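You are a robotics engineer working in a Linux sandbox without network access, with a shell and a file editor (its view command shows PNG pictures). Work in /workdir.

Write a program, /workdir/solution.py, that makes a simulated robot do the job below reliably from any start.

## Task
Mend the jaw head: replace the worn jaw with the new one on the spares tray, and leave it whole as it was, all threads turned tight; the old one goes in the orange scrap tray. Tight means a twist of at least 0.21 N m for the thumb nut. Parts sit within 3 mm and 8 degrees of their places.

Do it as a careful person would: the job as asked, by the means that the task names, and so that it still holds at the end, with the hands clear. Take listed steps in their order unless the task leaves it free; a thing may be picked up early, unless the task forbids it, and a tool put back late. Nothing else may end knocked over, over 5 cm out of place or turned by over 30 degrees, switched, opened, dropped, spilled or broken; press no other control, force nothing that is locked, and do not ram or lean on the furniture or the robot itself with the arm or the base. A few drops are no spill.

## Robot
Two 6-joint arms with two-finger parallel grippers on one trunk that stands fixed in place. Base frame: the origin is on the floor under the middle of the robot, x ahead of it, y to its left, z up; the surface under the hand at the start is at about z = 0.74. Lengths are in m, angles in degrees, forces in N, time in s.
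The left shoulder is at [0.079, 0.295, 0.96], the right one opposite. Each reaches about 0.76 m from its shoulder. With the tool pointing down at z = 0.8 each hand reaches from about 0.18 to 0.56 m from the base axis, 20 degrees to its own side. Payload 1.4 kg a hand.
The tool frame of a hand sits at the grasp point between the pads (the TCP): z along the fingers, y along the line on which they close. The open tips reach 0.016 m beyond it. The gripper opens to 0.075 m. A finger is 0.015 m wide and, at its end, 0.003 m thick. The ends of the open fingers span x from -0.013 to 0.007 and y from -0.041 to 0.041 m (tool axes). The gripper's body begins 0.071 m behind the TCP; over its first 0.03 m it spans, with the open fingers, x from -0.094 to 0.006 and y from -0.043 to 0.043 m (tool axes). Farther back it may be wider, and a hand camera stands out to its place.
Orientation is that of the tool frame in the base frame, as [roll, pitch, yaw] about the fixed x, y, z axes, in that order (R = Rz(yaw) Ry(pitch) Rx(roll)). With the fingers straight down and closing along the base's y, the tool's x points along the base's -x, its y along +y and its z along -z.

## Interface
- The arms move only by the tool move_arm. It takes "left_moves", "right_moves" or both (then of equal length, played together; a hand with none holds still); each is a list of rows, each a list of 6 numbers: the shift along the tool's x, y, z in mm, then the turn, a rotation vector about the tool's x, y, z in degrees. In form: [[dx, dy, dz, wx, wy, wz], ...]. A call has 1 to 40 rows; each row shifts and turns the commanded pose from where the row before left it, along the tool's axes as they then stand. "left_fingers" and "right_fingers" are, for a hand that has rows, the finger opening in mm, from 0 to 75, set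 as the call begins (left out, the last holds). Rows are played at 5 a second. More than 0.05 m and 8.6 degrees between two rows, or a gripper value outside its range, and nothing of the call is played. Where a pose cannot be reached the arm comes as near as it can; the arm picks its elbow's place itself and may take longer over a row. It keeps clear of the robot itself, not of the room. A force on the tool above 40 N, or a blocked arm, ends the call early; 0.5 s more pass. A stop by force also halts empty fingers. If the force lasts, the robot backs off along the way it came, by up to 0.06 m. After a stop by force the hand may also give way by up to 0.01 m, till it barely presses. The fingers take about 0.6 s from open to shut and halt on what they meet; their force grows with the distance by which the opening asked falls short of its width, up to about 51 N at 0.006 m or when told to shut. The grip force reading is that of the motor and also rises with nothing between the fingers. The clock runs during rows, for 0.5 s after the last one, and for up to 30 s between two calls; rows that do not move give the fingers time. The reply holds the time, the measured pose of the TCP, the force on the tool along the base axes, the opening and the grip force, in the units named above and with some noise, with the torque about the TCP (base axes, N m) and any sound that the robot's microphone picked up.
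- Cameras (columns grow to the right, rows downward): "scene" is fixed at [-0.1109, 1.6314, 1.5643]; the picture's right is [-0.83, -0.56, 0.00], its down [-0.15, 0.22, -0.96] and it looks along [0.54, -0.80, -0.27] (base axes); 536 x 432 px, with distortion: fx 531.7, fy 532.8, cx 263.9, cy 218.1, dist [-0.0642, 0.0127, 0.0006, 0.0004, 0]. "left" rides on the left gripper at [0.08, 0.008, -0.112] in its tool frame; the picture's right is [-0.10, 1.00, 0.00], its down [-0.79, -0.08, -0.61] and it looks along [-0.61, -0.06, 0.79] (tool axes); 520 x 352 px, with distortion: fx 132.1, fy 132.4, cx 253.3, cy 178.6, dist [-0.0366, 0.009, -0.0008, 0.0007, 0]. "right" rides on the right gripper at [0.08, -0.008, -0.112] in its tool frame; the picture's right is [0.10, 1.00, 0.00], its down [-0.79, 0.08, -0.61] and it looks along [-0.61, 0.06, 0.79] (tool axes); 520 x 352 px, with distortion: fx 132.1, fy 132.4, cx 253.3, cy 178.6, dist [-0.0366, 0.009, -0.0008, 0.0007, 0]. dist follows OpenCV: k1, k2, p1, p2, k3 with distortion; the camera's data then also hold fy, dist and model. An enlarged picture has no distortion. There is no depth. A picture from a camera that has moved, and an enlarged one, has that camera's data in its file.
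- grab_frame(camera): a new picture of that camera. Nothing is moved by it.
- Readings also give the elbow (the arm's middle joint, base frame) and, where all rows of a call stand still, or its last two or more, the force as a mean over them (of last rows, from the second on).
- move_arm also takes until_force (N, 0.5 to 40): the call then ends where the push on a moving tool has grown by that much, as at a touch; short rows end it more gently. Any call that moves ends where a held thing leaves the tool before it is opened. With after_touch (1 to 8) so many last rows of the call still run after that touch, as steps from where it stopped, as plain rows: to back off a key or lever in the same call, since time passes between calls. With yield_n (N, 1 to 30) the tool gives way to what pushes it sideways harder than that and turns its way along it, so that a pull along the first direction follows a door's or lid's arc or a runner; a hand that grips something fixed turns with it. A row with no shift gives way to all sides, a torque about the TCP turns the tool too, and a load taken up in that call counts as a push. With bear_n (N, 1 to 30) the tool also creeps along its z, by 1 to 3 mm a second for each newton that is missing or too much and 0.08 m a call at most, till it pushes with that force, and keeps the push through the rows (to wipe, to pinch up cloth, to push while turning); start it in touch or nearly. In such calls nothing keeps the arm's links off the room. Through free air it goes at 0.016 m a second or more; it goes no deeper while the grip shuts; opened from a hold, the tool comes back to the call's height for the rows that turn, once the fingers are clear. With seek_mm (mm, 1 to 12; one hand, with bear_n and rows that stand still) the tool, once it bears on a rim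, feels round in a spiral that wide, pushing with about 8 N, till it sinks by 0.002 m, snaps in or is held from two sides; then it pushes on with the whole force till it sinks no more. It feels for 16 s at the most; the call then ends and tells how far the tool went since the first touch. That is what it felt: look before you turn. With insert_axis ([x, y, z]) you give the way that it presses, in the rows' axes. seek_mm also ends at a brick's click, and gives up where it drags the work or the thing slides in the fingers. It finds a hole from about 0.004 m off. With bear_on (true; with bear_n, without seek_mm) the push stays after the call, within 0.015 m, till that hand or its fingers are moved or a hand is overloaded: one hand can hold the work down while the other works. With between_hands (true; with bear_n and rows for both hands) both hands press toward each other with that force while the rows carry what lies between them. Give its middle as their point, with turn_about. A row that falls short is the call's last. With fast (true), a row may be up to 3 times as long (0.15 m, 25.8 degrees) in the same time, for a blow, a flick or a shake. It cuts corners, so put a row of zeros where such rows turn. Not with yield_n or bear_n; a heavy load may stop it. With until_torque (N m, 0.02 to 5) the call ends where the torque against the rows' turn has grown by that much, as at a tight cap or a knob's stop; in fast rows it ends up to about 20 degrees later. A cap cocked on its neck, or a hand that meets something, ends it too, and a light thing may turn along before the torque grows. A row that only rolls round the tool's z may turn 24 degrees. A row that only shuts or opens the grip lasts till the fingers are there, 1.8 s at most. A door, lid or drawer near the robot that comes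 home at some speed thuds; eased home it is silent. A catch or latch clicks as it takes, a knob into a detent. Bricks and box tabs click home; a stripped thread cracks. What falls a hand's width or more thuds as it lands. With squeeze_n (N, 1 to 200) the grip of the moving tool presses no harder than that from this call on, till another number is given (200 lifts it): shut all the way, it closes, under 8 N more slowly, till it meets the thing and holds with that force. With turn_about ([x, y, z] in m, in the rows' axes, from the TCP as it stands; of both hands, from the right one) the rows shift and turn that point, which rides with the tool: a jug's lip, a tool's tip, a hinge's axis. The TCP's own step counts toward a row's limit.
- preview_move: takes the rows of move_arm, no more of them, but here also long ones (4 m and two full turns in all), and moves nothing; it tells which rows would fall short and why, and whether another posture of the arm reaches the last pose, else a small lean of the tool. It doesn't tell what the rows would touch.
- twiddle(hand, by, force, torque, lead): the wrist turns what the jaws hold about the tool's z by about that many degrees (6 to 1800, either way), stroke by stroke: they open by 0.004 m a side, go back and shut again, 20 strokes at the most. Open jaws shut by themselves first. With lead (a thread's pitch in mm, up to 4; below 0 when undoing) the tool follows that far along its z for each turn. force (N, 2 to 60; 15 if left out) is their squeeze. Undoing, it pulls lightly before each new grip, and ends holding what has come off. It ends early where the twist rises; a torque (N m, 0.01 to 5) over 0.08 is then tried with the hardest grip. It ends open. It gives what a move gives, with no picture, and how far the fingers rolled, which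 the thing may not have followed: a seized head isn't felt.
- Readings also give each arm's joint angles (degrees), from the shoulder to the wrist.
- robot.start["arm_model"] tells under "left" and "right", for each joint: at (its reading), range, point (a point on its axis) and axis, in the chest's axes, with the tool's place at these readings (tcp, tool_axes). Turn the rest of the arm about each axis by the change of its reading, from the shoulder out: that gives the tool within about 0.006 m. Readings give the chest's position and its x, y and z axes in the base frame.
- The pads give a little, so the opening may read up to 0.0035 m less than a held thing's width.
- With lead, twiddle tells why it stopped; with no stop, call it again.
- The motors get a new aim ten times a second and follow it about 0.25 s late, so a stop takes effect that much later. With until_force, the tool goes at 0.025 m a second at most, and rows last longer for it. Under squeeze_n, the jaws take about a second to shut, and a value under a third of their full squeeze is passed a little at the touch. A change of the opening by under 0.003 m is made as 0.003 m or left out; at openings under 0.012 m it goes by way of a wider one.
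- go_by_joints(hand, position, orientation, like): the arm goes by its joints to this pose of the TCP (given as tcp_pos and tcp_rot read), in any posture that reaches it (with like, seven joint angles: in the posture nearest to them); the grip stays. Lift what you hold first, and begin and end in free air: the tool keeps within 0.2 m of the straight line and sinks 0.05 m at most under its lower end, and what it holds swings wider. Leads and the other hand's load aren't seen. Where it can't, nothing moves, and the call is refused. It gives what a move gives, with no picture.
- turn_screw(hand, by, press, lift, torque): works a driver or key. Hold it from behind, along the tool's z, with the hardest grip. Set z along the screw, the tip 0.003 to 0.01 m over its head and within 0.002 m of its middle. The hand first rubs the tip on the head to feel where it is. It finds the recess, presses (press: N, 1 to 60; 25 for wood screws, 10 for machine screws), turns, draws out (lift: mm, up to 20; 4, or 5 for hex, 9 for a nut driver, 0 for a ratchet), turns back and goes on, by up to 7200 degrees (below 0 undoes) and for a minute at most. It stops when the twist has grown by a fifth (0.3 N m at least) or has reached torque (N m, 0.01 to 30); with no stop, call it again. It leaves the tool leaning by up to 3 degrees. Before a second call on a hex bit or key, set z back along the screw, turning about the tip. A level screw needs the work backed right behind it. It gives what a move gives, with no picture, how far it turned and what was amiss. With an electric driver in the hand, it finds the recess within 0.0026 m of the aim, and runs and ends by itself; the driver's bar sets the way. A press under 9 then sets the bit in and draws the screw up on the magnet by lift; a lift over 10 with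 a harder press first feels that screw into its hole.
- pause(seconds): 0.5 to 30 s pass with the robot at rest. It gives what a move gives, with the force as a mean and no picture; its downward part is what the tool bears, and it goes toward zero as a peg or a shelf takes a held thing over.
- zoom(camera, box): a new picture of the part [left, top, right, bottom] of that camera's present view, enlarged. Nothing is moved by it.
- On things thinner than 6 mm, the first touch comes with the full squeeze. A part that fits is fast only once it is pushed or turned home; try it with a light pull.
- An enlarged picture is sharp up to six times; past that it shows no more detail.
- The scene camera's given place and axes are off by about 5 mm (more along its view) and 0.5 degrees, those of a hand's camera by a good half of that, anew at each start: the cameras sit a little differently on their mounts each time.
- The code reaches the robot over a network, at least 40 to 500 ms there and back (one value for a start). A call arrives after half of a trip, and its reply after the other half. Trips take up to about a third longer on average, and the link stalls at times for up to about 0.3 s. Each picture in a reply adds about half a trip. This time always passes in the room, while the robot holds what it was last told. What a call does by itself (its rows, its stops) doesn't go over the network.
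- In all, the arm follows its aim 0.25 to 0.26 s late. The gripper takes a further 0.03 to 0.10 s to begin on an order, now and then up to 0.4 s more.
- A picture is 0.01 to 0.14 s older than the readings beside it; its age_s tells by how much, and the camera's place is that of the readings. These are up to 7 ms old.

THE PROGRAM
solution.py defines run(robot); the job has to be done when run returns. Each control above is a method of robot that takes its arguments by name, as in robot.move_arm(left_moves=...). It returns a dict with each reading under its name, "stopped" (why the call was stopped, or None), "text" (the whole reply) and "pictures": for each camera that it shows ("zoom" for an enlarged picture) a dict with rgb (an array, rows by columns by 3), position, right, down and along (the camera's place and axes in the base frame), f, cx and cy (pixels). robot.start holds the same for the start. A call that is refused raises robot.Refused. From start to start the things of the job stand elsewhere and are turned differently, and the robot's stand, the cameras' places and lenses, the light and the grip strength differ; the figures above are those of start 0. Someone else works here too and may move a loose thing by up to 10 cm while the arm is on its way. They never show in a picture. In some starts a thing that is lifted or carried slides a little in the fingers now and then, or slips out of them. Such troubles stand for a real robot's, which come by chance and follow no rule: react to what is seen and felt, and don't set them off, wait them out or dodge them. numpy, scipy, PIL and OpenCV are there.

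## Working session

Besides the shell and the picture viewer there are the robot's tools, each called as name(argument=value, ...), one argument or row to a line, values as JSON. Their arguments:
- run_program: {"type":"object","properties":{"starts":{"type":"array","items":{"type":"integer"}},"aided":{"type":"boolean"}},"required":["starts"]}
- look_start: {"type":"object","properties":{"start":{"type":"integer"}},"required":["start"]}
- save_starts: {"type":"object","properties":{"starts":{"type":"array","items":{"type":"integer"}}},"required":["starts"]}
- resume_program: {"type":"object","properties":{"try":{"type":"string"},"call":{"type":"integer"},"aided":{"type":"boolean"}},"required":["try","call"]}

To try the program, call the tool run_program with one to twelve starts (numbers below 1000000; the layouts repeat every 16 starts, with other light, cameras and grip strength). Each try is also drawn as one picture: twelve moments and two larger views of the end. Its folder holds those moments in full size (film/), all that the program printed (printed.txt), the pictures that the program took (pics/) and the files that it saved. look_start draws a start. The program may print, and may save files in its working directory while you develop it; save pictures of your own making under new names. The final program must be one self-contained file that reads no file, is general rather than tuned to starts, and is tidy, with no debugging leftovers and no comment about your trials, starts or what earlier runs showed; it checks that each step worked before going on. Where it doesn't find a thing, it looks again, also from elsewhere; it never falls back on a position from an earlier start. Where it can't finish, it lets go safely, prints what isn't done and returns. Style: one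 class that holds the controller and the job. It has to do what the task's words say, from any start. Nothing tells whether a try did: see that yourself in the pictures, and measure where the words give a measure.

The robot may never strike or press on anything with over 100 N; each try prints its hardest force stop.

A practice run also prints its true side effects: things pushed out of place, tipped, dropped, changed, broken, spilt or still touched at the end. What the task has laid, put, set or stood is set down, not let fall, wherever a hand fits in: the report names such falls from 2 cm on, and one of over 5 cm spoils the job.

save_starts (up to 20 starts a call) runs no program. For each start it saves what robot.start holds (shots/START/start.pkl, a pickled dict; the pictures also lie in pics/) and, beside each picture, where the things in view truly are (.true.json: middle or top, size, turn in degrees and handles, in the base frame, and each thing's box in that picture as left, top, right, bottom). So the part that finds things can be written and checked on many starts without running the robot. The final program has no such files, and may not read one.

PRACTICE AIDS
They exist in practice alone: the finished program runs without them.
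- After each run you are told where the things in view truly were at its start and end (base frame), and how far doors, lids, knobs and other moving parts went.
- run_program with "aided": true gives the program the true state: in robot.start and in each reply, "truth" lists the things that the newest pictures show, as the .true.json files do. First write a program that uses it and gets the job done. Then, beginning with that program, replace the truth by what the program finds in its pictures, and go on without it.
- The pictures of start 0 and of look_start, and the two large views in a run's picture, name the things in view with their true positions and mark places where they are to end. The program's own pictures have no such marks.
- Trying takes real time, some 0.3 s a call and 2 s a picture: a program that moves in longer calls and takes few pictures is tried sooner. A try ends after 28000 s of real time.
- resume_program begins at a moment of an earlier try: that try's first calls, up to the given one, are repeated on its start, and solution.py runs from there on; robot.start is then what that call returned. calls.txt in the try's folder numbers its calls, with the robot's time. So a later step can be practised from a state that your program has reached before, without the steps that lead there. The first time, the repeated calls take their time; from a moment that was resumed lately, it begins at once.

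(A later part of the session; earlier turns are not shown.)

```bash
cd /workdir && cat runs/007_start8/log.txt | head -150 && ls runs/007_start8
```

```text
   7.4 find left [481.41 182.92  20.  ] 0.9 715 [524.64 148.48 -12.6    2.27   0.63   1.25]
   7.4    pic d001_find
   7.4 calib [528.31 131.57 739.09   1.27   0.    -0.53  -0.65  -0.01  -1.86   0.77  -0.     0.     0.     0.     0.     0.  ] 0.1
  18.2 fingers left 0.98 [ 0.68  1.95  0.6  -0.13 -0.   -0.05]
  18.2 head left 0.92 706 [-1.44 -6.67  5.48 -0.    0.15 -0.02]
  18.2    pic d002_head
  18.2 calib [531.78 121.9  738.64  -0.34  -0.     0.8   -1.39  -0.65  -2.35  -0.7    0.    -0.    -0.     0.     0.    -0.  ] 0.42
  25.8 fingers left 0.98 [ 0.64  1.96  0.65 -0.19 -0.06 -0.06]
  25.8 head left 0.91 664 [-0.57 -0.3   0.07 -0.02 -0.18 -0.13]
  25.8    pic d003_head
  25.8 calib [531.27 121.58 738.16  -0.52  -0.     0.78  -1.23  -0.81  -2.36  -0.83  -0.    -0.     0.     0.     0.    -0.  ] 0.63
  34.6 fingers left 0.97 [ 0.69  1.96  0.54 -0.2  -0.08 -0.06]
  34.6 head left 0.91 648 [-1.21  1.1  -0.94 -0.01  0.66  0.15]
  34.6    pic d004_head
  34.6 calib [531.79 121.72 738.15  -0.64   0.     0.72  -1.17  -0.96  -2.35  -1.02  -0.    -0.    -0.    -0.    -0.    -0.  ] 1.85
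  42.1 fingers left 0.98 [ 0.72  1.96  0.45 -0.2  -0.1  -0.06]
  42.1 head left 0.9 605 [ 0.96 -1.59  1.83  0.07 -0.38 -0.12]
  42.1    pic d005_head
  42.1 calib [531.88 121.53 737.58  -0.63   0.     0.7   -0.99  -1.14  -2.36  -1.     0.    -0.     0.    -0.     0.    -0.  ] 1.83
  42.1 calib [529.84 122.23 740.53  -0.91   0.     0.03  -0.51  -0.99  -2.42  -1.28   0.     0.     0.     0.     0.     0.  ] 1.31
  49.3 head left 0.9 583 [ 0.99 -0.76  0.89 -0.15 -0.09  0.08]
  49.3    pic d006_head
  49.3 hover nut [  0.03 -69.92  73.51  -0.02   0.03   0.  ] 0.89 71
  49.3    pic d007_nut
  56.1 open 0 tool [ -0.78 -67.31  91.21] lag [-0.19 -0.36 -0.77 -0.01  0.03 -0.02] F [0.1, -0.6, 0.2] T [0.02, -0.03, 0.01] gap 44.0 0.0 None []
  56.1 head left 0.88 269 [-0.31 -0.85 -0.41 -0.01  0.29 -0.24]
  56.1    pic d008_head
  56.1 stroke 0 nut [  0.13 -69.76  74.13  -0.21  -0.     0.  ] 0.86 71
  56.1    pic d009_nut
  59.3 shut tool [ -0.47 -66.29  91.59] lag [ 0.01 -0.16 -0.78  0.1  -0.04  0.02] F [1.0, -0.4, -0.1] T [0.01, 0.38, 0.03] gap 29.5 39.0 None []
  60.4 a -52 tool [ -0.57 -66.45  91.6 ] lag [ 0.06  0.29 -2.01  0.06 -0.04 -0.86] F [0.7, 0.7, 0.1] T [0.01, -0.13, -0.03] gap 29.1 38.4 None []
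  61.6 a -49 tool [ -0.78 -66.71  91.51] lag [ 0.02  0.07 -2.11  0.11  0.22 -0.84] F [-0.3, -0.2, 0.3] T [-0.01, -0.3, -0.02] gap 29.1 38.7 None []
  62.7 a -46 tool [ -1.09 -66.87  91.42] lag [-0.12 -0.05 -2.19  0.1   0.26 -1.04] F [-0.7, 0.6, -0.8] T [0.01, -0.29, 0.0] gap 29.1 38.4 None []
  63.8 a -43 tool [ -1.3  -66.93  91.57] lag [-0.17 -0.05 -2.05 -0.06  0.17 -0.81] F [0.6, -0.5, 0.6] T [0.0, -0.2, -0.01] gap 29.1 38.5 None []
  64.9 a -40 tool [ -1.42 -66.88  91.5 ] lag [-0.12  0.07 -2.11 -0.24  0.14 -0.61] F [0.1, 0.2, 0.1] T [0.06, -0.03, 0.0] gap 29.1 38.7 None []
  66.0 a -35 tool [ -1.06 -66.11  91.28] lag [ 0.51  0.96 -2.33 -0.17  0.3  -0.62] F [-2.6, 0.4, -2.0] T [0.07, -0.3, -0.01] gap 29.1 38.3 None []
  69.4 turned tool [ -3.98 -72.46  92.49] lag [-1.04 -0.9  -1.12 -0.43  0.42 -0.68] F [3.0, -1.5, -1.6] T [0.01, 0.09, -0.03] gap 29.1 37.9 None []
  70.5 pull tool [ -3.73 -72.63  93.13] lag [ -0.8   -1.07 -12.48  -0.23   1.    -0.26] F [3.3, -1.0, -5.4] T [-0.2, -0.05, -0.06] gap 29.1 38.8 None []
  77.0 open 1 tool [ -1.3  -66.6   96.38] lag [-0.82  0.11  2.76  0.19 -0.19  0.31] F [-1.4, 0.8, -0.3] T [0.02, 0.01, 0.04] gap 44.3 0.1 None []
  79.8 shut tool [  0.2  -67.27  96.84] lag [ 0.68 -0.56  3.22 -0.04 -0.62  0.06] F [-1.3, -0.1, 0.1] T [-0.01, 0.03, -0.01] gap 29.1 37.5 None []
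  83.7 turned tool [ -1.96 -70.71  97.32] lag [ 0.98  0.84  3.71 -0.33 -0.35 -1.01] F [1.2, 0.2, -1.2] T [0.21, 0.18, -0.06] gap 29.1 37.6 None []
  84.9 pull tool [ -1.68 -70.4   97.51] lag [ 1.25  1.16 -8.11 -0.35 -0.12 -0.67] F [-3.0, 2.9, -3.1] T [-0.2, -0.18, -0.02] gap 29.1 36.9 None []
  91.6 open 2 tool [  0.69 -66.54  97.6 ] lag [ 1.17  0.17  3.99 -0.03 -0.15  0.27] F [1.7, -0.7, -0.7] T [-0.01, 0.06, 0.01] gap 44.0 0.1 None []
  94.2 shut tool [  0.2  -66.76  96.7 ] lag [ 0.68 -0.05  3.09 -0.02 -0.16 -0.23] F [-1.7, 1.0, -0.6] T [0.02, -0.04, 0.01] gap 29.5 35.9 None []
  98.1 turned tool [ -2.48 -71.12  97.49] lag [ 0.46  0.43  3.88 -0.17 -0.26 -0.92] F [0.3, 0.1, 0.1] T [0.19, 0.13, -0.06] gap 29.5 36.4 None []
  99.2 pull tool [ -2.3  -71.01  97.97] lag [ 0.63  0.55 -7.64 -0.14 -0.12 -0.67] F [0.3, 2.1, -5.0] T [0.12, 0.09, -0.06] gap 29.5 36.1 None []
 109.3 open 3 tool [ -0.19 -66.76  95.69] lag [ 0.  0.  0. -0. -0. -0.] F [-0.9, 0.7, 0.1] T [0.0, -0.01, 0.01] gap 44.6 0.0 None []
 109.3 head left 0.85 271 [-0.21  0.24  0.14  0.44  0.06 -0.1 ]
 109.3    pic d010_head
 109.3 stroke 3 nut [  0.29 -69.64  75.54  -0.38   0.01   0.  ] 0.85 71
 109.3    pic d011_nut
 112.5 shut tool [  0.03 -65.97  96.08] lag [ 0.01  0.3   0.02 -0.1  -0.02 -0.  ] F [0.4, -0.3, 1.3] T [0.07, 0.06, 0.01] gap 29.1 36.7 None []
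 116.5 turned tool [ -3.17 -71.45  96.44] lag [-0.23  0.1   1.42 -0.71 -0.12 -0.42] F [-0.7, -0.3, -0.3] T [0.22, 0.13, 0.07] gap 28.8 36.4 None []
 117.6 pull tool [ -3.1  -71.34  97.1 ] lag [-0.17  0.22 -9.93 -0.57  0.2  -0.08] F [-0.3, 0.5, -5.0] T [0.07, 0.13, 0.01] gap 28.8 36.2 None []
 124.1 open 4 tool [ -0.19 -66.62  95.28] lag [ 0.29  0.09  0.25  0.3  -0.51  0.57] F [-1.2, -0.4, 0.1] T [-0.02, -0.02, 0.01] gap 44.0 0.1 None []
 126.6 shut tool [  0.62 -66.7   94.89] lag [ 1.09  0.   -0.14  0.19 -0.47  0.03] F [0.9, 0.3, 0.1] T [0.05, 0.02, -0.05] gap 29.1 37.1 None []
 130.5 turned tool [ -1.85 -70.83  95.4 ] lag [ 1.09  0.72  0.37 -0.18 -0.55 -0.98] F [-0.1, -0.8, -0.8] T [0.23, 0.22, -0.04] gap 29.1 37.3 None []
 131.7 pull tool [ -1.49 -70.11  95.96] lag [  1.44   1.45 -11.07  -0.13  -0.25  -0.18] F [-1.7, 1.4, -2.9] T [-0.11, -0.08, -0.04] gap 29.1 36.9 None []
 138.3 open 5 tool [ -0.68 -65.63  95.69] lag [-0.2   1.08  0.66  0.22 -0.64  0.31] F [-1.5, 0.1, -0.1] T [-0.03, -0.02, 0.05] gap 44.0 0.0 None []
 141.0 shut tool [  0.32 -65.71  95.81] lag [ 0.79  1.    0.78  0.12 -0.67  0.11] F [0.0, 0.0, 0.0] T [-0.01, 0.03, 0.03] gap 29.5 38.0 None []
 145.0 turned tool [ -3.19 -71.45  96.09] lag [-0.25  0.1   1.06 -0.34 -0.03 -0.44] F [-1.2, 0.8, 0.0] T [0.0, -0.08, -0.03] gap 29.5 37.3 None []
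 146.2 pull tool [ -3.12 -71.33  96.85] lag [ -0.19   0.23 -10.18  -0.21   0.29  -0.1 ] F [-0.1, 1.1, -5.4] T [-0.11, -0.08, 0.0] gap 29.5 37.8 None []
 156.3 open 6 tool [ -1.15 -63.83  91.46] lag [ 0.  0.  0. -0.  0. -0.] F [-2.2, 0.2, 0.4] T [0.0, 0.02, 0.0] gap 44.6 0.0 None []
 156.3 head left 0.86 273 [ 0.58  0.78 -0.42 -0.01  0.06  0.01]
 156.3    pic d012_head
 156.3 stroke 6 nut [  0.28 -69.54  76.84  -0.54  -0.     0.  ] 0.86 71
 156.3    pic d013_nut
 159.5 shut tool [ -1.37 -66.02  94.49] lag [ 0.48 -1.39  2.63 -0.05 -0.28  0.01] F [1.4, -0.1, 0.3] T [0.01, 0.03, 0.07] gap 29.1 37.6 None []
 163.6 turned tool [ -5.41 -73.36  95.53] lag [-2.46 -1.81 -0.79 -0.78  0.92 -0.33] F [-1.3, 0.8, -1.9] T [-0.11, -0.01, 0.01] gap 29.1 37.1 None []
 164.7 pull tool [ -5.34 -73.34  95.99] lag [ -2.4   -1.78 -12.33  -0.64   1.24  -0.1 ] F [-1.9, 1.1, -6.6] T [-0.18, -0.05, 0.03] gap 29.1 36.7 None []
 171.2 open 7 tool [ -0.84 -69.19 101.39] lag [-0.36 -2.48  5.07  0.15 -0.25  0.  ] F [-1.2, -0.1, -0.8] T [-0.01, 0.01, 0.04] gap 44.0 0.0 None []
 173.8 shut tool [  0.37 -70.06 100.86] lag [ 0.85 -3.35  4.54 -0.21 -0.51 -0.03] F [-1.2, 0.5, 0.0] T [0.03, -0.03, 0.0] gap 29.1 36.0 None []
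 177.7 turned tool [ -0.41 -70.86 101.4 ] lag [ 2.53  0.69  5.08 -0.3  -0.53 -0.13] F [-0.9, 1.7, -0.5] T [0.03, 0.02, -0.03] gap 28.8 36.0 None []
 178.8 pull tool [ -0.14 -70.84 102.07] lag [ 2.79  0.72 -6.25 -0.16 -0.22  0.  ] F [-1.0, 1.6, -5.2] T [-0.13, -0.17, -0.04] gap 28.8 35.6 None []
 185.3 open 8 tool [ -0.52 -69.48 100.04] lag [-0.04 -2.77  3.72 -0.13 -0.39  0.23] F [-1.5, 1.0, 0.4] T [-0.02, -0.01, -0.01] gap 44.0 0.1 None []
 187.9 shut tool [  0.18 -69.66  99.84] lag [ 0.66 -2.96  3.52 -0.13 -0.39  0.23] F [-0.4, 0.4, -0.4] T [0.01, 0.0, 0.02] gap 29.5 36.3 None []
 191.8 turned tool [ -1.31 -71.18 100.48] lag [ 1.63  0.38  4.16 -0.19 -0.36 -0.24] F [-0.7, 1.7, -0.1] T [0.06, 0.14, -0.03] gap 29.5 36.6 None []
 192.9 pull tool [ -1.05 -71.05 101.13] lag [ 1.88  0.51 -7.19  0.03 -0.   -0.06] F [0.8, 1.3, -5.0] T [-0.04, -0.03, -0.02] gap 29.5 36.3 None []
 203.1 open 9 tool [ -0.8  -68.89  96.89] lag [ 0.  0.  0. -0.  0. -0.] F [-2.6, 0.4, -1.2] T [0.02, -0.01, 0.0] gap 44.6 0.1 None []
 203.1 head left 0.85 273 [-0.32 -0.1   0.11  0.02 -0.07  0.02]
 203.1    pic d014_head
 203.1 stroke 9 nut [  0.22 -69.48  78.09  -0.64  -0.06   0.  ] 0.9 71
 203.1    pic d015_nut
 206.4 shut tool [  0.18 -69.23  99.71] lag [ 0.58 -0.47  2.92 -0.1  -0.02 -0.  ] F [-0.5, -0.5, 0.0] T [0.05, -0.02, 0.01] gap 28.8 36.5 None []
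 210.5 turned tool [ -0.49 -69.84 100.74] lag [ 2.45  1.71  3.17 -0.44 -0.43 -0.3 ] F [1.2, 0.2, 0.6] T [0.01, -0.03, -0.05] gap 28.8 36.9 None []
 211.6 pull tool [ -1.22 -71.05 100.38] lag [ 1.71  0.51 -9.19 -0.23 -0.07 -0.12] F [0.8, 0.5, -4.7] T [-0.19, -0.14, -0.03] gap 28.8 36.3 None []
 218.1 open 10 tool [ -1.12 -67.67 101.81] lag [-0.65 -0.96  4.24  0.05 -0.29  0.12] F [-0.8, 0.9, -0.6] T [-0.01, -0.04, 0.0] gap 43.7 0.1 None []
 220.7 shut tool [  0.28 -67.14 102.03] lag [ 0.76 -0.43  4.46 -0.03 -0.41  0.15] F [-1.2, -0.3, 0.0] T [0.02, -0.03, -0.02] gap 29.5 36.6 None []
 224.6 turned tool [ -2.51 -71.48 102.39] lag [ 0.43  0.08  4.82 -0.08 -0.35 -0.72] F [-0.8, 0.7, 0.5] T [0.06, 0.07, -0.03] gap 29.1 36.1 None []
 225.8 pull tool [ -1.56 -70.83 103.63] lag [ 1.37  0.73 -5.94  0.17  0.13 -0.4 ] F [1.7, -1.8, -3.5] T [-0.13, -0.11, -0.07] gap 29.1 35.7 None []
 232.3 open 11 tool [ -1.32 -68.18 101.54] lag [-0.84 -1.48  3.97 -0.01 -0.49  0.09] F [1.0, -0.9, 0.8] T [-0.01, 0.0, 0.01] gap 44.3 0.1 None []
 235.0 shut tool [  0.09 -67.25 101.16] lag [ 0.57 -0.54  3.59 -0.09 -0.6   0.13] F [-1.7, -0.7, 0.5] T [0.0, 0.02, 0.0] gap 29.5 37.3 None []
 238.9 turned tool [ -2.59 -71.28 101.83] lag [ 0.35  0.27  4.26 -0.33 -0.28 -0.92] F [0.2, 0.9, -1.2] T [0.15, 0.09, -0.03] gap 29.5 36.9 None []
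 240.1 pull tool [ -2.65 -71.77 102.06] lag [ 0.28 -0.21 -7.51 -0.12  0.11 -0.13] F [-1.9, 1.5, -3.4] T [-0.08, -0.05, -0.11] gap 29.5 37.0 None []
 250.0 open 12 tool [  0.38 -67.64 102.07] lag [ 0.  0.  0.  0. -0.  0.] F [-0.5, -0.8, 0.4] T [0.0, -0.01, 0.0] gap 44.3 0.0 None []
 250.0 head left 0.88 274 [ 0.04 -0.17  0.23  0.03 -0.07  0.02]
 250.0    pic d016_head
 250.0 stroke 12 nut [  0.22 -69.45  79.36  -0.73  -0.08   0.  ] 0.89 71
 250.0    pic d017_nut
 253.4 shut tool [  0.16 -67.13  99.15] lag [-0.28  0.3  -2.71 -0.05  0.27 -0.02] F [-0.2, -0.4, -0.1] T [-0.04, -0.15, 0.03] gap 28.8 39.6 None []
 257.3 turned tool [ -2.54 -71.36  99.43] lag [ 0.4   0.19  0.58 -0.51  0.29 -0.71] F [-1.7, 0.8, -0.3] T [0.13, 0.08, -0.01] gap 28.8 39.1 None []
 258.5 pull tool [ -2.58 -71.15 100.27] lag [  0.35   0.41 -10.57  -0.3    0.65  -0.33] F [-0.3, 1.2, -5.1] T [-0.17, -0.07, -0.02] gap 28.8 39.9 None []
 265.1 open 13 tool [ -1.14 -66.06  97.98] lag [-0.66  0.65 -0.86  0.06  0.16  0.24] F [-1.1, -0.4, 0.2] T [-0.01, -0.03, 0.01] gap 43.7 0.0 None []
 267.6 shut tool [  0.17 -66.23  98.12] lag [ 0.64  0.48 -0.72 -0.08 -0.15  0.25] F [1.3, 0.0, 1.2] T [0.04, 0.03, 0.01] gap 29.5 36.2 None []
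 271.7 turned tool [ -2.55 -70.86  98.3 ] lag [ 0.39  0.69 -0.54 -0.44  0.35 -0.36] F [-4.2, 1.7, 0.7] T [-0.2, -0.2, -0.06] gap 29.5 36.3 None []
 272.8 pull tool [ -2.87 -71.67  99.19] lag [  0.06  -0.11 -11.65  -0.49   0.45  -0.05] F [-0.8, 1.9, -5.1] T [-0.1, -0.05, -0.03] gap 29.5 36.6 None []
 279.4 open 14 tool [ -1.45 -65.98  97.72] lag [-0.97  0.73 -1.12  0.47  0.15  0.29] F [-1.3, 0.6, 0.0] T [0.01, 0.0, -0.01] gap 44.3 0.1 None []
 282.0 shut tool [ -0.04 -66.45  97.99] lag [ 0.44  0.26 -0.85  0.13 -0.21  0.19] F [0.3, -0.7, 1.0] T [0.01, 0.0, 0.07] gap 29.5 37.0 None []
 285.9 turned tool [ -3.06 -71.67  98.72] lag [-0.11 -0.12 -0.13 -0.61  0.49 -0.2 ] F [0.2, 1.3, -0.9] T [0.0, -0.08, -0.05] gap 29.5 36.5 None []
 287.0 pull tool [ -2.79 -71.45  99.17] lag [  0.14   0.11 -11.67  -0.45   0.94   0.07] F [-0.9, 2.1, -3.3] T [-0.27, -0.16, -0.03] gap 29.5 37.2 None []
 297.2 open 15 tool [  0.27 -66.03  95.87] lag [ 0.  0.  0.  0. -0. -0.] F [0.3, 0.3, -0.2] T [0.02, -0.01, 0.04] gap 44.3 0.0 None []
 297.2 head left 0.87 275 [ 0.06  0.24 -0.2  -0.2   0.04  0.01]
 297.2    pic d018_head
 297.2 stroke 15 nut [  0.26 -69.43  80.3   -0.76  -0.09   0.  ] 0.94 71
 297.2    pic d019_nut
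 300.4 shut tool [ -0.08 -66.41  95.74] lag [-0.2  0.2 -0.1  0.  -0.  -0. ] F [0.6, -0.3, 0.0] T [0.02, 0.04, 0.02] gap 29.1 37.9 None []
 304.3 turned tool [ -3.86 -72.68  96.55] lag [-0.92 -1.13 -3.24 -0.77  0.35 -0.6 ] F [0.4, -0.6, -1.8] T [0.29, 0.26, 0.02] gap 29.1 37.7 None []
 305.4 pull tool [ -3.9  -72.56  97.  ] lag [ -0.96  -1.01 -14.79  -0.6    0.8   -0.23] F [-0.4, 1.5, -6.6] T [-0.21, -0.07, -0.07] gap 29.1 38.4 None []
 312.1 open 16 tool [ -1.42 -66.93 102.46] lag [-0.94 -0.22  2.67  0.33 -0.24  0.38] F [0.7, 0.3, 0.0] T [0.0, 0.05, 0.0] gap 44.0 0.0 None []
 314.6 shut tool [  0.09 -67.1  102.19] lag [ 0.56 -0.39  2.4   0.13 -0.29  0.08] F [-1.2, -0.3, -0.8] T [-0.05, -0.04, 0.02] gap 29.5 36.8 None []
 318.5 turned tool [ -3.22 -72.25 102.58] lag [-0.28 -0.69  2.8  -0.33 -0.07 -0.19] F [-2.1, 2.3, -0.4] T [0.01, 0.0, -0.02] gap 29.5 36.4 None []
 319.6 pull tool [ -2.85 -71.83 103.14] lag [ 0.09 -0.27 -8.65 -0.12  0.28 -0.02] F [-0.4, 0.1, -4.6] T [-0.07, -0.12, -0.05] gap 29.5 36.1 None []
 326.1 open 17 tool [ -0.9  -67.02 101.81] lag [-0.43 -0.31  2.02  0.03 -0.3   0.27] F [-1.0, 0.7, -0.9] T [-0.01, -0.01, 0.0] gap 44.3 0.1 None []
 328.6 shut tool [ -0.01 -67.   101.59] lag [ 0.47 -0.29  1.81  0.15 -0.37  0.22] F [-0.4, 0.8, -0.2] T [-0.02, 0.03, 0.0] gap 29.5 37.5 None []
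 332.5 turned tool [ -3.1  -72.25 102.49] lag [-0.16 -0.7   2.71 -0.31 -0.3  -0.44] F [-0.2, 0.6, -0.8] T [0.2, 0.14, -0.01] gap 29.5 37.0 None []
 333.7 pull tool [ -2.94 -72.24 102.95] lag [-0.   -0.68 -8.84 -0.18  0.02 -0.  ] F [0.4, 1.6, -5.1] T [-0.05, -0.07, -0.04] gap 29.5 36.7 None []
 343.9 open 18 tool [ -1.3  -66.82 101.37] lag [-0.5  -0.06  0.95  0.03  0.1  -0.01] F [0.5, 0.2, 0.5] T [-0.02, -0.01, -0.03] gap 44.3 0.1 None []
 343.9 head left 0.89 279 [-0.29 -0.37  0.14 -0.06  0.01  0.1 ]
 343.9    pic d020_head
 343.9 stroke 18 nut [  0.21 -69.43  81.48  -0.79  -0.12   0.  ] 0.9 71
 343.9    pic d021_nut
 347.3 shut tool [ -0.36 -66.65 100.77] lag [ 0.31 -0.16  0.56  0.08 -0.18  0.01] F [0.1, 0.0, -0.4] T [0.0, -0.02, 0.0] gap 28.8 37.9 None []
 351.2 turned tool [ -3.76 -72.8  101.69] lag [-0.82 -1.25  0.72 -0.36  0.08 -0.61] F [-0.3, -0.9, 0.0] T [-0.03, 0.05, -0.05] gap 28.8 37.8 None []
 352.4 pull tool [ -3.6  -72.48 101.83] lag [ -0.67  -0.92 -11.13  -0.2    0.54  -0.13] F [0.4, 1.5, -4.0] T [-0.36, -0.16, -0.05] gap 28.8 38.2 None []
 358.9 open 19 tool [ -2.26 -66.59 102.46] lag [-1.79  0.12  1.5   0.29 -0.26  0.37] F [-1.4, 0.1, -0.2] T [-0.01, 0.01, 0.04] gap 44.0 0.1 None []
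 361.4 shut tool [ -0.26 -67.14 102.33] lag [ 0.22 -0.44  1.37 -0.07 -0.53  0.04] F [0.8, -1.7, 0.4] T [0.06, 0.02, 0.0] gap 29.5 37.4 None []
 365.3 turned tool [ -3.29 -72.09 102.94] lag [-0.34 -0.54  1.98 -0.15 -0.12 -0.15] F [-0.3, 0.1, -0.4] T [-0.01, 0.0, 0.01] gap 29.5 37.2 None []
 366.4 pull tool [ -5.37 -71.59 109.77] lag [-2.44 -0.03 -3.19  0.22  0.54 -0.14] F [0.7, 0.9, -0.8] T [0.01, 0.0, -0.03] gap 29.5 37.3 None []
 373.0 open 20 tool [ -1.08 -67.16 103.16] lag [-0.6  -0.45  2.2   0.28 -0.18  0.13] F [-1.2, 0.1, 0.1] T [0.02, 0.01, 0.05] gap 44.3 0.0 None []
 375.7 shut tool [  0.33 -67.42 103.63] lag [ 0.81 -0.71  2.67 -0.08 -0.44  0.11] F [0.2, -0.4, -0.1] T [0.01, -0.02, 0.0] gap 29.5 37.6 None []
 379.4 NOTE tool [ 16.27 -69.53 111.32] lag [-0.41 -0.24 -0.33  0.17 -0.06  0.01] F [0.0, 0.7, -0.2] T [0.01, -0.02, -0.04] gap 0.0 24.0 stopped in row 13 (left hand): the held thing left the tool; the commanded pose is now the measured one ['stopped in row 13 (left hand): the held thing left the tool; the commanded pose is now the measured one']
 379.4 turned tool [ 16.27 -69.53 111.32] lag [-0.41 -0.24 -0.33  0.17 -0.06  0.01] F [0.0, 0.7, -0.2] T [0.01, -0.02, -0.04] gap 0.0 24.0 stopped in row 13 (left hand): the held thing left the tool; the commanded pose is now the measured one ['stopped in row 13 (left hand): the held thing left the tool; the commanded pose is now the measured one']
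 381.0 pull tool [ -4.34 -71.97 112.96] lag [-1.4  -0.42 -0.   -0.19 -0.04 -0.45] F [-0.6, 0.8, -0.2] T [-0.02, 0.02, -0.01] gap 0.0 24.0 None []
 391.1 open 21 tool [ -4.65 -68.04  99.51] lag [ 0.  0.  0. -0. -0. -0.] F [0.0, 0.4, -0.8] T [0.01, -0.01, -0.01] gap 43.7 0.1 None []
 391.1 head left 0.89 273 [-0.27 -1.16  0.1  -0.08 -0.11 -0.11]
 391.1    pic d022_head
 391.1 stroke 21 nut [  0.16 -69.45  82.05  -0.77  -0.14   0.  ] 0.93 71
 391.1    pic d023_nut
 394.7 shut tool [ -0.26 -66.57 100.05] lag [ 3.79  0.46  0.73  0.14 -0.82  0.15] F [-0.7, 0.9, -0.9] T [0.03, -0.01, -0.01] gap 29.5 36.8 None []
 398.6 turned tool [ -0.98 -70.54 100.34] lag [ 1.96  1.02 -1.19  0.11  0.14 -2.95] F [0.8, 2.2, -1.8] T [-0.04, 0.01, -0.5] gap 28.8 34.3 None []
calls.txt
d001_find.jpg
d001_find.pkl
d002_head.jpg
d002_head.pkl
d003_head.jpg
d003_head.pkl
d004_head.jpg
d004_head.pkl
d005_head.jpg
d005_head.pkl
d006_head.jpg
d006_head.pkl
d007_nut.jpg
d007_nut.pkl
d008_head.jpg
d008_head.pkl
d009_nut.jpg
d009_nut.pkl
d010_head.jpg
d010_head.pkl
d011_nut.jpg
d011_nut.pkl
d012_head.jpg
d012_head.pkl
d013_nut.jpg
d013_nut.pkl
d014_head.jpg
d014_head.pkl
d015_nut.jpg
d015_nut.pkl
d016_head.jpg
d016_head.pkl
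d017_nut.jpg
d017_nut.pkl
d018_head.jpg
d018_head.pkl
d019_nut.jpg
d019_nut.pkl
d020_head.jpg
d020_head.pkl
d021_nut.jpg
d021_nut.pkl
d022_head.jpg
d022_head.pkl
d023_nut.jpg
d023_nut.pkl
d024_head.jpg
d024_head.pkl
d025_nut.jpg
d025_nut.pkl
d026_head.jpg
d026_head.pkl
d027_nut.jpg
d027_nut.pkl
film
film.png
log.txt
pics
printed.txt
solution.py
```

```bash
cd /workdir && cat dev/vis.py
```

```text
from types import SimpleNamespace

import cv2
import numpy as np
from scipy.optimize import least_squares
from scipy.spatial import ConvexHull
from scipy.spatial.transform import Rotation

# ---------------------------------------------------------------- rigid motions (4 x 4, mm)

def frame(p=(0, 0, 0), yaw=0.0, R=None):
    c, s = np.cos(np.radians(yaw)), np.sin(np.radians(yaw))
    T = np.array([[c, -s, 0, p[0]], [s, c, 0, p[1]], [0, 0, 1, p[2]], [0, 0, 0, 1]], float)
    if R is not None:
        T[:3, :3] = R
    return T

def turn(rotvec):
    return frame(R=cv2.Rodrigues(np.radians(np.array(rotvec, float)))[0])

def inv(T):
    return frame(-T[:3, :3].T @ T[:3, 3], R=T[:3, :3].T)

def apply(T, points):
    return np.asarray(points, float) @ T[:3, :3].T + T[:3, 3]

def twist(T):
    """Shift (mm) and rotation vector (degrees) of T."""
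    return np.r_[T[:3, 3], Rotation.from_matrix(T[:3, :3]).as_rotvec(degrees=True)]

def untwist(v):
    return frame(v[:3]) @ turn(v[3:])

def heading(T):
    return np.degrees(np.arctan2(T[1, 0], T[0, 0]))

def lean(T):
    return np.degrees(np.arccos(np.clip(T[2, 2], -1, 1)))

def wrap(angle, period=360.0):
    return (angle + period / 2) % period - period / 2

# ---------------------------------------------------------------- shapes

def rect(x0, x1, y0, y1):
    return np.array([[x0, y0], [x1, y0], [x1, y1], [x0, y1]], float)

def ngon(x, y, r, n=16):
    a = np.arange(n) * 2 * np.pi / n
    return np.c_[x + r * np.cos(a), y + r * np.sin(a)]

def segment(a, b, n=None, step=3.0):
    """Edge samples (point, tangent) along a straight edge."""
    a, b = np.array(a, float), np.array(b, float)
    length = np.linalg.norm(b - a)
    n = n or max(2, int(length / step))
    return np.c_[a + np.outer((np.arange(n) + .5) / n, b - a), np.tile((b - a) / length, (n, 1))]

def loop(poly, z, n=None, step=3.0):
    return np.vstack([segment([*a, z], [*b, z], n, step) for a, b in zip(poly, np.roll(poly, -1, 0))])

def uprights(poly, z0, z1, n=3):
    return np.vstack([segment([*a, z0], [*a, z1], n) for a in poly])

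def circle(x, y, r, z, n=24):
    a = (np.arange(n) + .5) * 2 * np.pi / n
    c, s, o = np.cos(a), np.sin(a), np.zeros(n)
    return np.c_[x + r * c, y + r * s, z + o, -s, c, o]

def prism(poly, z0, z1):
    """Half spaces (normal, offset) of an upright convex prism."""
    d = np.roll(poly, -1, 0) - poly
    n = np.c_[d[:, 1], -d[:, 0]] / np.linalg.norm(d, axis=1)[:, None]
    return np.vstack([np.c_[n, np.zeros(len(n)), (n * poly).sum(1)], [0, 0, 1, z1], [0, 0, -1, -z0]])

def shape(edges=(), rods=(), solids=()):
    """Sharp edges, upright cylinders (x, y, r, z0, z1) and the convex solids that hide things."""
    solids = list(solids) + [prism(ngon(x, y, r), z0, z1) for x, y, r, z0, z1 in rods]
    return dict(edges=np.vstack(edges) if len(edges) else np.zeros((0, 6)), rods=list(rods), solids=solids)

def moved_solids(solids, T):
    return [np.c_[s[:, :3] @ T[:3, :3].T, s[:, 3] + s[:, :3] @ T[:3, :3].T @ T[:3, 3]] for s in solids]

def merge(*placed):
    """One shape out of (shape, upright pose) pairs."""
    edges, rods, solids = [], [], []
    for s, T in placed:
        edges.append(np.c_[apply(T, s['edges'][:, :3]), s['edges'][:, 3:] @ T[:3, :3].T])
        rods += [(*apply(T, [x, y, 0])[:2], r, z0 + T[2, 3], z1 + T[2, 3]) for x, y, r, z0, z1 in s['rods']]
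        solids += moved_solids(s['solids'], T)
    return dict(edges=np.vstack(edges), rods=rods, solids=solids)

def outline(s, eye, n=5):
    """The shape's edge samples, with the cylinders' flanks as seen from eye."""
    rows = [s['edges']]
    for x, y, r, z0, z1 in s['rods']:
        d = eye[:2] - [x, y]
        half = np.arccos(min(1.0, r / np.linalg.norm(d)))
        for a in np.arctan2(d[1], d[0]) + np.array([half, -half]):
            u, v = x + r * np.cos(a), y + r * np.sin(a)
            rows.append(segment([u, v, z0], [u, v, z1], n))
    return np.vstack(rows)

def hidden(points, eye, solids, slack=0.35):
    """Which points have one of the solids between them and the eye."""
    if not solids or not len(points):
        return np.zeros(len(points), bool)
    planes = np.vstack(solids).astype(np.float32)
    first = np.cumsum([0] + [len(s) for s in solids[:-1]])
    room = planes[:, 3] - np.float32(slack) - points.astype(np.float32) @ planes[:, :3].T
    rate = (eye - points).astype(np.float32) @ planes[:, :3].T
    rate[np.abs(rate) < 1e-6] = 1e-6
    t = room / rate
    enter = np.maximum.reduceat(np.where(rate < 0, t, 0), first, axis=1)
    leave = np.minimum.reduceat(np.where(rate > 0, t, 1), first, axis=1)
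    return (np.minimum(leave, 1) > np.maximum(enter, 0)).any(1)

# ---------------------------------------------------------------- pictures

def camera_pose(pic):
    R = Rotation.from_matrix(np.c_[pic['right'], pic['down'], pic['along']]).as_matrix()
    return frame(np.array(pic['position']) * 1000, R=R)

def pixels(pic, P):
    """Pixels of points that are given in the camera's frame."""
    z = np.maximum(P[..., 2], 1e-3)
    x, y = P[..., 0] / z, P[..., 1] / z
    if pic.get('dist') is not None:
        k1, k2, p1, p2, k3 = pic['dist']
        r2 = np.minimum(x * x + y * y, 9.0)
        g = 1 + r2 * (k1 + r2 * (k2 + r2 * k3))
        x, y = x * g + 2 * p1 * x * y + p2 * (r2 + 2 * x * x), y * g + p1 * (r2 + 2 * y * y) + 2 * p2 * x * y
    return np.stack([pic['cx'] + pic['f'] * x, pic['cy'] + pic.get('fy', pic['f']) * y], -1)

def inside(pic, uv, margin=3):
    h, w = pic['rgb'].shape[:2]
    return (uv[..., 0] > margin) & (uv[..., 0] < w - 1 - margin) & (uv[..., 1] > margin) & (uv[..., 1] < h - 1 - margin)

def tones(pic):
    """Brightness and two colour differences, on a scale on which dark edges count too."""
    if 'tones' not in pic:
        r, g, b = cv2.split(np.log(cv2.GaussianBlur(pic['rgb'].astype(np.float32), (0, 0), 0.7) + 25))
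        pic['tones'] = cv2.merge([(r + 2 * g + b) / 4, r - g, 0.7 * (g - b)])
        pic['grain'] = 0.008 + 1.2 * np.percentile(np.linalg.norm(np.diff(pic['tones'], axis=1), axis=2), 50)
    return pic['tones']

def sample(image, uv):
    uv = uv.astype(np.float32)
    return cv2.remap(image, uv[..., 0], uv[..., 1], cv2.INTER_LINEAR, borderMode=cv2.BORDER_REPLICATE)

def project_edges(pic, T, edges):
    """Pixels, unit normals and camera-frame points of edge samples; T leads into the camera's frame."""
    P = apply(T, edges[:, :3])
    uv = pixels(pic, P)
    t = pixels(pic, P + 0.1 * edges[:, 3:] @ T[:3, :3].T) - uv
    t /= np.linalg.norm(t, axis=1)[:, None] + 1e-12
    return uv, np.c_[t[:, 1], -t[:, 0]], P

def edge_pull(pic, uv, normal, sigma):
    """For each sample: the way along its normal to the edge nearby (pixels), and how clear that edge is (0..1)."""
    step = 0.5 if sigma < 2 else 1.0
    reach = int(np.ceil((2.5 * sigma + 1.5) / step))
    s = np.arange(-reach, reach + 1) * step
    along = np.c_[-normal[:, 1], normal[:, 0]]
    line = uv[:, None] + normal[:, None] * s[None, :, None]
    profile = sum(sample(tones(pic), line + k * along[:, None]) for k in (-3, -1.5, 0, 1.5, 3)) / 5
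    slope = np.linalg.norm(profile[:, 2:] - profile[:, :-2], axis=2) / (2 * step)
    a, b, c = slope[:, :-2], slope[:, 1:-1], slope[:, 2:]
    place = s[2:-2] + step * np.clip((a - c) / np.minimum(2 * (a - 2 * b + c), -1e-9), -.5, .5)
    weight = ((b >= a) & (b > c)) * b ** 4 / (b ** 4 + pic['grain'] ** 4) * np.sqrt(b / 0.06) * np.exp(-0.5 * (place / sigma) ** 2)
    total = weight.sum(1)
    return (weight * place).sum(1) / (total + 1e-9), total / (total + 0.25)

def seen_edges(pic, T, s, blockers=()):
    """The shape's edge samples that are in plain view; blockers are solids in the camera's frame."""
    eye = inv(T)[:3, 3]
    edges = outline(s, eye)
    P = apply(T, edges[:, :3])
    sight = edges[:, :3] - eye
    endwise = np.abs((sight * edges[:, 3:]).sum(1)) > 0.97 * np.linalg.norm(sight, axis=1)
    edges = edges[(P[:, 2] > 15) & inside(pic, pixels(pic, P), 5) & ~endwise]
    edges = edges[~hidden(edges[:, :3], eye, s['solids'])]
    return edges[~hidden(apply(T, edges[:, :3]), np.zeros(3), list(blockers))]

def refine(shots, T, blockers=(), reach=6.0, give=(10, 10, 10, 5, 5, 5), anchor=None):
    """Fits the pose T (shape to camera) to the edges in (picture, shape) pairs.

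    reach: how far to look for an edge at first (pixels).
    give: how far (mm, degrees, in the shape's axes) the pose may be expected to lie from the anchor.
    Returns the pose, the share of the samples that lie on an edge, and their number."""
    anchor = T if anchor is None else anchor
    prior = np.diag(1 / np.array(give, float) ** 2)
    nudges = [untwist(0.01 * d) for d in np.eye(6)]
    sigmas = [*np.geomspace(reach, 1, int(np.ceil(3 * np.log(reach))) + 1), 1.0]
    for k, sigma in enumerate(sigmas):
        if k % 3 == 0 or k == len(sigmas) - 1:
            visible = [(pic, seen_edges(pic, T, s, blockers)) for pic, s in shots]
            visible = [(pic, edges) for pic, edges in visible if len(edges)]
            if not visible:
                return T, 0.0, 0
        for _ in range(2):
            rows, pulls = [], []
            for pic, edges in visible:
                uv, normal, _ = project_edges(pic, T, edges)
                pulls.append(edge_pull(pic, uv, normal, sigma))
                rows.append(np.stack([((pixels(pic, apply(T @ d, edges[:, :3])) - uv) * normal).sum(1) * 100 for d in nudges], 1))
            J, (pull, clear) = np.vstack(rows), np.hstack(pulls)
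            w = clear / (1 + (pull / sigma) ** 2) / (2 * sigma) ** 2
            off = twist(inv(anchor) @ T)
            T = T @ untwist(np.linalg.solve(J.T @ (J * w[:, None]) + prior, J.T @ (w * pull) - prior @ off))
    return T, float(np.mean((clear > 0.3) & (np.abs(pull) < 1.2))), len(pull)

def edge_maps(pic, spread):
    """For eight directions of the normal: how near each pixel lies to a clear edge of that direction (0..1)."""
    t = cv2.GaussianBlur(tones(pic), (0, 0), 0.8)
    gx, gy = cv2.Sobel(t, -1, 1, 0) / 8, cv2.Sobel(t, -1, 0, 1) / 8
    c, s, power = (gx * gx - gy * gy).sum(2), (2 * gx * gy).sum(2), (gx * gx + gy * gy).sum(2)
    norm = np.hypot(c, s) + 1e-12
    strength = power / (power + (1.5 * pic['grain']) ** 2)
    disc = cv2.getStructuringElement(cv2.MORPH_ELLIPSE, (2 * spread + 1,) * 2)
    maps = []
    for a in np.arange(8) * np.pi / 4:
        match = np.maximum(0, (c * np.cos(a) + s * np.sin(a)) / norm) ** 3 * strength
        maps.append(cv2.GaussianBlur(cv2.dilate(match.astype(np.float32), disc), (0, 0), 0.7 * spread))
    maps = np.array(maps)
    return maps - 0.5 * maps.mean(0)

def search(pic, view, s, guesses, radius, step, blockers=(), keep=4):
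    """Slides each guessed pose (world) level over the table; gives the poses whose edges match best.

    view leads from the world into the camera's frame."""
    ticks = np.arange(-(radius // step), radius // step + 1) * step
    shifts = np.array([(x, y, 0) for x in ticks for y in ticks if np.hypot(x, y) <= radius + 1e-6], float)
    depth = max(40.0, (view @ guesses[0])[2, 3])
    maps = edge_maps(pic, int(np.clip(round(0.4 * step * pic['f'] / depth), 1, 6)))
    h, w = maps.shape[1:]
    found = []
    for guess in guesses:
        edges = seen_edges(pic, view @ guess, s, blockers)
        if len(edges) < 20:
            continue
        _, normal, P = project_edges(pic, view @ guess, edges[::max(1, len(edges) // 200)])
        way = np.round(np.arctan2(normal[:, 1], normal[:, 0]) * 8 / np.pi).astype(int) % 8
        uv = pixels(pic, P + (shifts @ view[:3, :3].T)[:, None])
        u, v = np.clip(uv[..., 0] + .5, 0, w - 1).astype(int), np.clip(uv[..., 1] + .5, 0, h - 1).astype(int)
        score = (maps[way, v, u] * inside(pic, uv)).mean(1)
        found += [(score[i], frame(shifts[i]) @ guess) for i in np.argsort(-score)[:12]]
    best = []
    for _, T in sorted(found, key=lambda f: -f[0]):
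        gaps = [twist(inv(B) @ T) for B in best]
        if all(np.linalg.norm(g[:3]) > 2.1 * step or np.linalg.norm(g[3:]) > 25 for g in gaps):
            best.append(T)
            if len(best) == keep:
                break
    return best

def colours(pic):
    """Masks of the colours that matter here, judged against the grey of the table."""
    if 'colours' not in pic:
        r, g, b = cv2.split(np.log(cv2.GaussianBlur(pic['rgb'].astype(np.float32), (0, 0), 0.8) + 6))
        warm, yellow = r - g, g - b
        grey = (np.abs(warm) < 0.2) & (np.abs(yellow) < 0.25)
        if grey.mean() > 0.1:
            warm, yellow = warm - np.median(warm[grey]), yellow - np.median(yellow[grey])
        pic['colours'] = dict(red=(warm > 0.35) & (yellow < 0.55 * warm),
                              orange=(warm > 0.55) & (yellow > 0.55 * warm) & (yellow < 1.8 * warm),
                              brass=(yellow > 0.4) & (warm > 0.05) & (warm < 0.62 * yellow),
                              green=(warm < -0.3) & (yellow > 0.1))
    return pic['colours']

def on_plane(pic, camera, uv, z):
    """Where the rays through these pixels meet the level plane at height z."""
    K = np.array([[pic['f'], 0, pic['cx']], [0, pic.get('fy', pic['f']), pic['cy']], [0, 0, 1]])
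    dist = np.zeros(5) if pic.get('dist') is None else np.array(pic['dist'], float)
    xy = cv2.undistortPoints(np.array(uv, float).reshape(-1, 1, 2), K, dist).reshape(-1, 2)
    rays = np.c_[xy, np.ones(len(xy))] @ camera[:3, :3].T
    return camera[:3, 3] + rays * ((z - camera[2, 3]) / np.minimum(rays[:, 2], -1e-3))[:, None]

def plan_view(pic, camera, image, middle, half, cell, z):
    """The image as seen from above on the plane at height z, and which cells the picture covers."""
    ticks = np.arange(-half, half + cell / 2, cell)
    grid = np.stack(np.broadcast_arrays(middle[0] + ticks[:, None], middle[1] + ticks[None, :], float(z)), -1)
    P = apply(inv(camera), grid)
    uv = pixels(pic, P)
    seen = inside(pic, uv, 1) & (P[..., 2] > 0.3 * np.linalg.norm(P, axis=-1))
    return sample(image.astype(np.float32), uv), seen, grid

def patches(pic, camera, colour, middle, half, z, cell=3.0, join=9.0):
    """Middle and area (mm2) of the patches of a colour on the plane at height z, the largest first."""
    mask, seen, grid = plan_view(pic, camera, colours(pic)[colour], middle, half, cell, z)
    mask = (mask > 0.5) & seen
    count, labels = cv2.connectedComponents(cv2.dilate(mask.astype(np.uint8), np.ones((int(join / cell) | 1,) * 2)))
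    cells = [grid[(labels == k) & mask] for k in range(1, count)]
    return sorted(((c.mean(0), len(c) * cell ** 2) for c in cells), key=lambda f: -f[1])

# ---------------------------------------------------------------- kinematics

def forward(arm, q):
    """Tool pose in the base frame for six joint angles, and its Jacobian (per degree)."""
    T, axes, points = np.eye(4), [], []
    for axis, point, angle in zip(arm.axes, arm.points, q - arm.rest):
        axes.append(T[:3, :3] @ axis)
        points.append(apply(T, point))
        step = turn(axis * angle)
        step[:3, 3] = point - step[:3, :3] @ point
        T = T @ step
    T = T @ arm.tcp
    axes = np.array(axes)
    return T, np.vstack([np.radians(np.cross(axes, T[:3, 3] - np.array(points))).T, axes.T])

def difference(A, B):
    """Shift and turn (about the pose's own point, in the outer axes) that lead from pose B to pose A."""
    return np.r_[A[:3, 3] - B[:3, 3], twist(frame(R=A[:3, :3] @ B[:3, :3].T))[3:]]

def nudged(T, d):
    return frame(T[:3, 3] + d[:3], R=turn(d[3:])[:3, :3] @ T[:3, :3])

def inverse(arm, T, q):
    """Joint angles near q for a tool pose, and how many degrees are left to the nearest limit (below 0: out of reach)."""
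    q, scale = np.array(q, float), np.array([1, 1, 1, 3, 3, 3])
    for _ in range(25):
        now, J = forward(arm, q)
        error = difference(T, now) * scale
        if np.linalg.norm(error) < 0.02:
            return q, min((q - arm.limits[:, 0]).min(), (arm.limits[:, 1] - q).min())
        J = J * scale[:, None]
        step = np.linalg.solve(J.T @ J + 0.01 * np.eye(6), J.T @ error)
        q += step * min(1, 25 / np.abs(step).max())
    return q, -np.linalg.norm(error)

def pointing(point, yaw, tilt, pad=(1, 0, 10)):
    """Tool pose with the pads at the point, the camera behind as seen along yaw, and the fingers raised forward by tilt."""
    return frame(point, yaw) @ turn([0, -tilt, 0]) @ frame(R=np.diag([-1., 1, -1])) @ frame(-np.array(pad, float))

def bearing(T):
    """The yaw of a tool pose, as pointing takes it."""
    return np.degrees(np.arctan2(-T[0, 1], T[1, 1]))

def prism_corners(poly, z0, z1):
    return np.array([[x, y, z] for x, y in poly for z in (z0, z1)], float)
```

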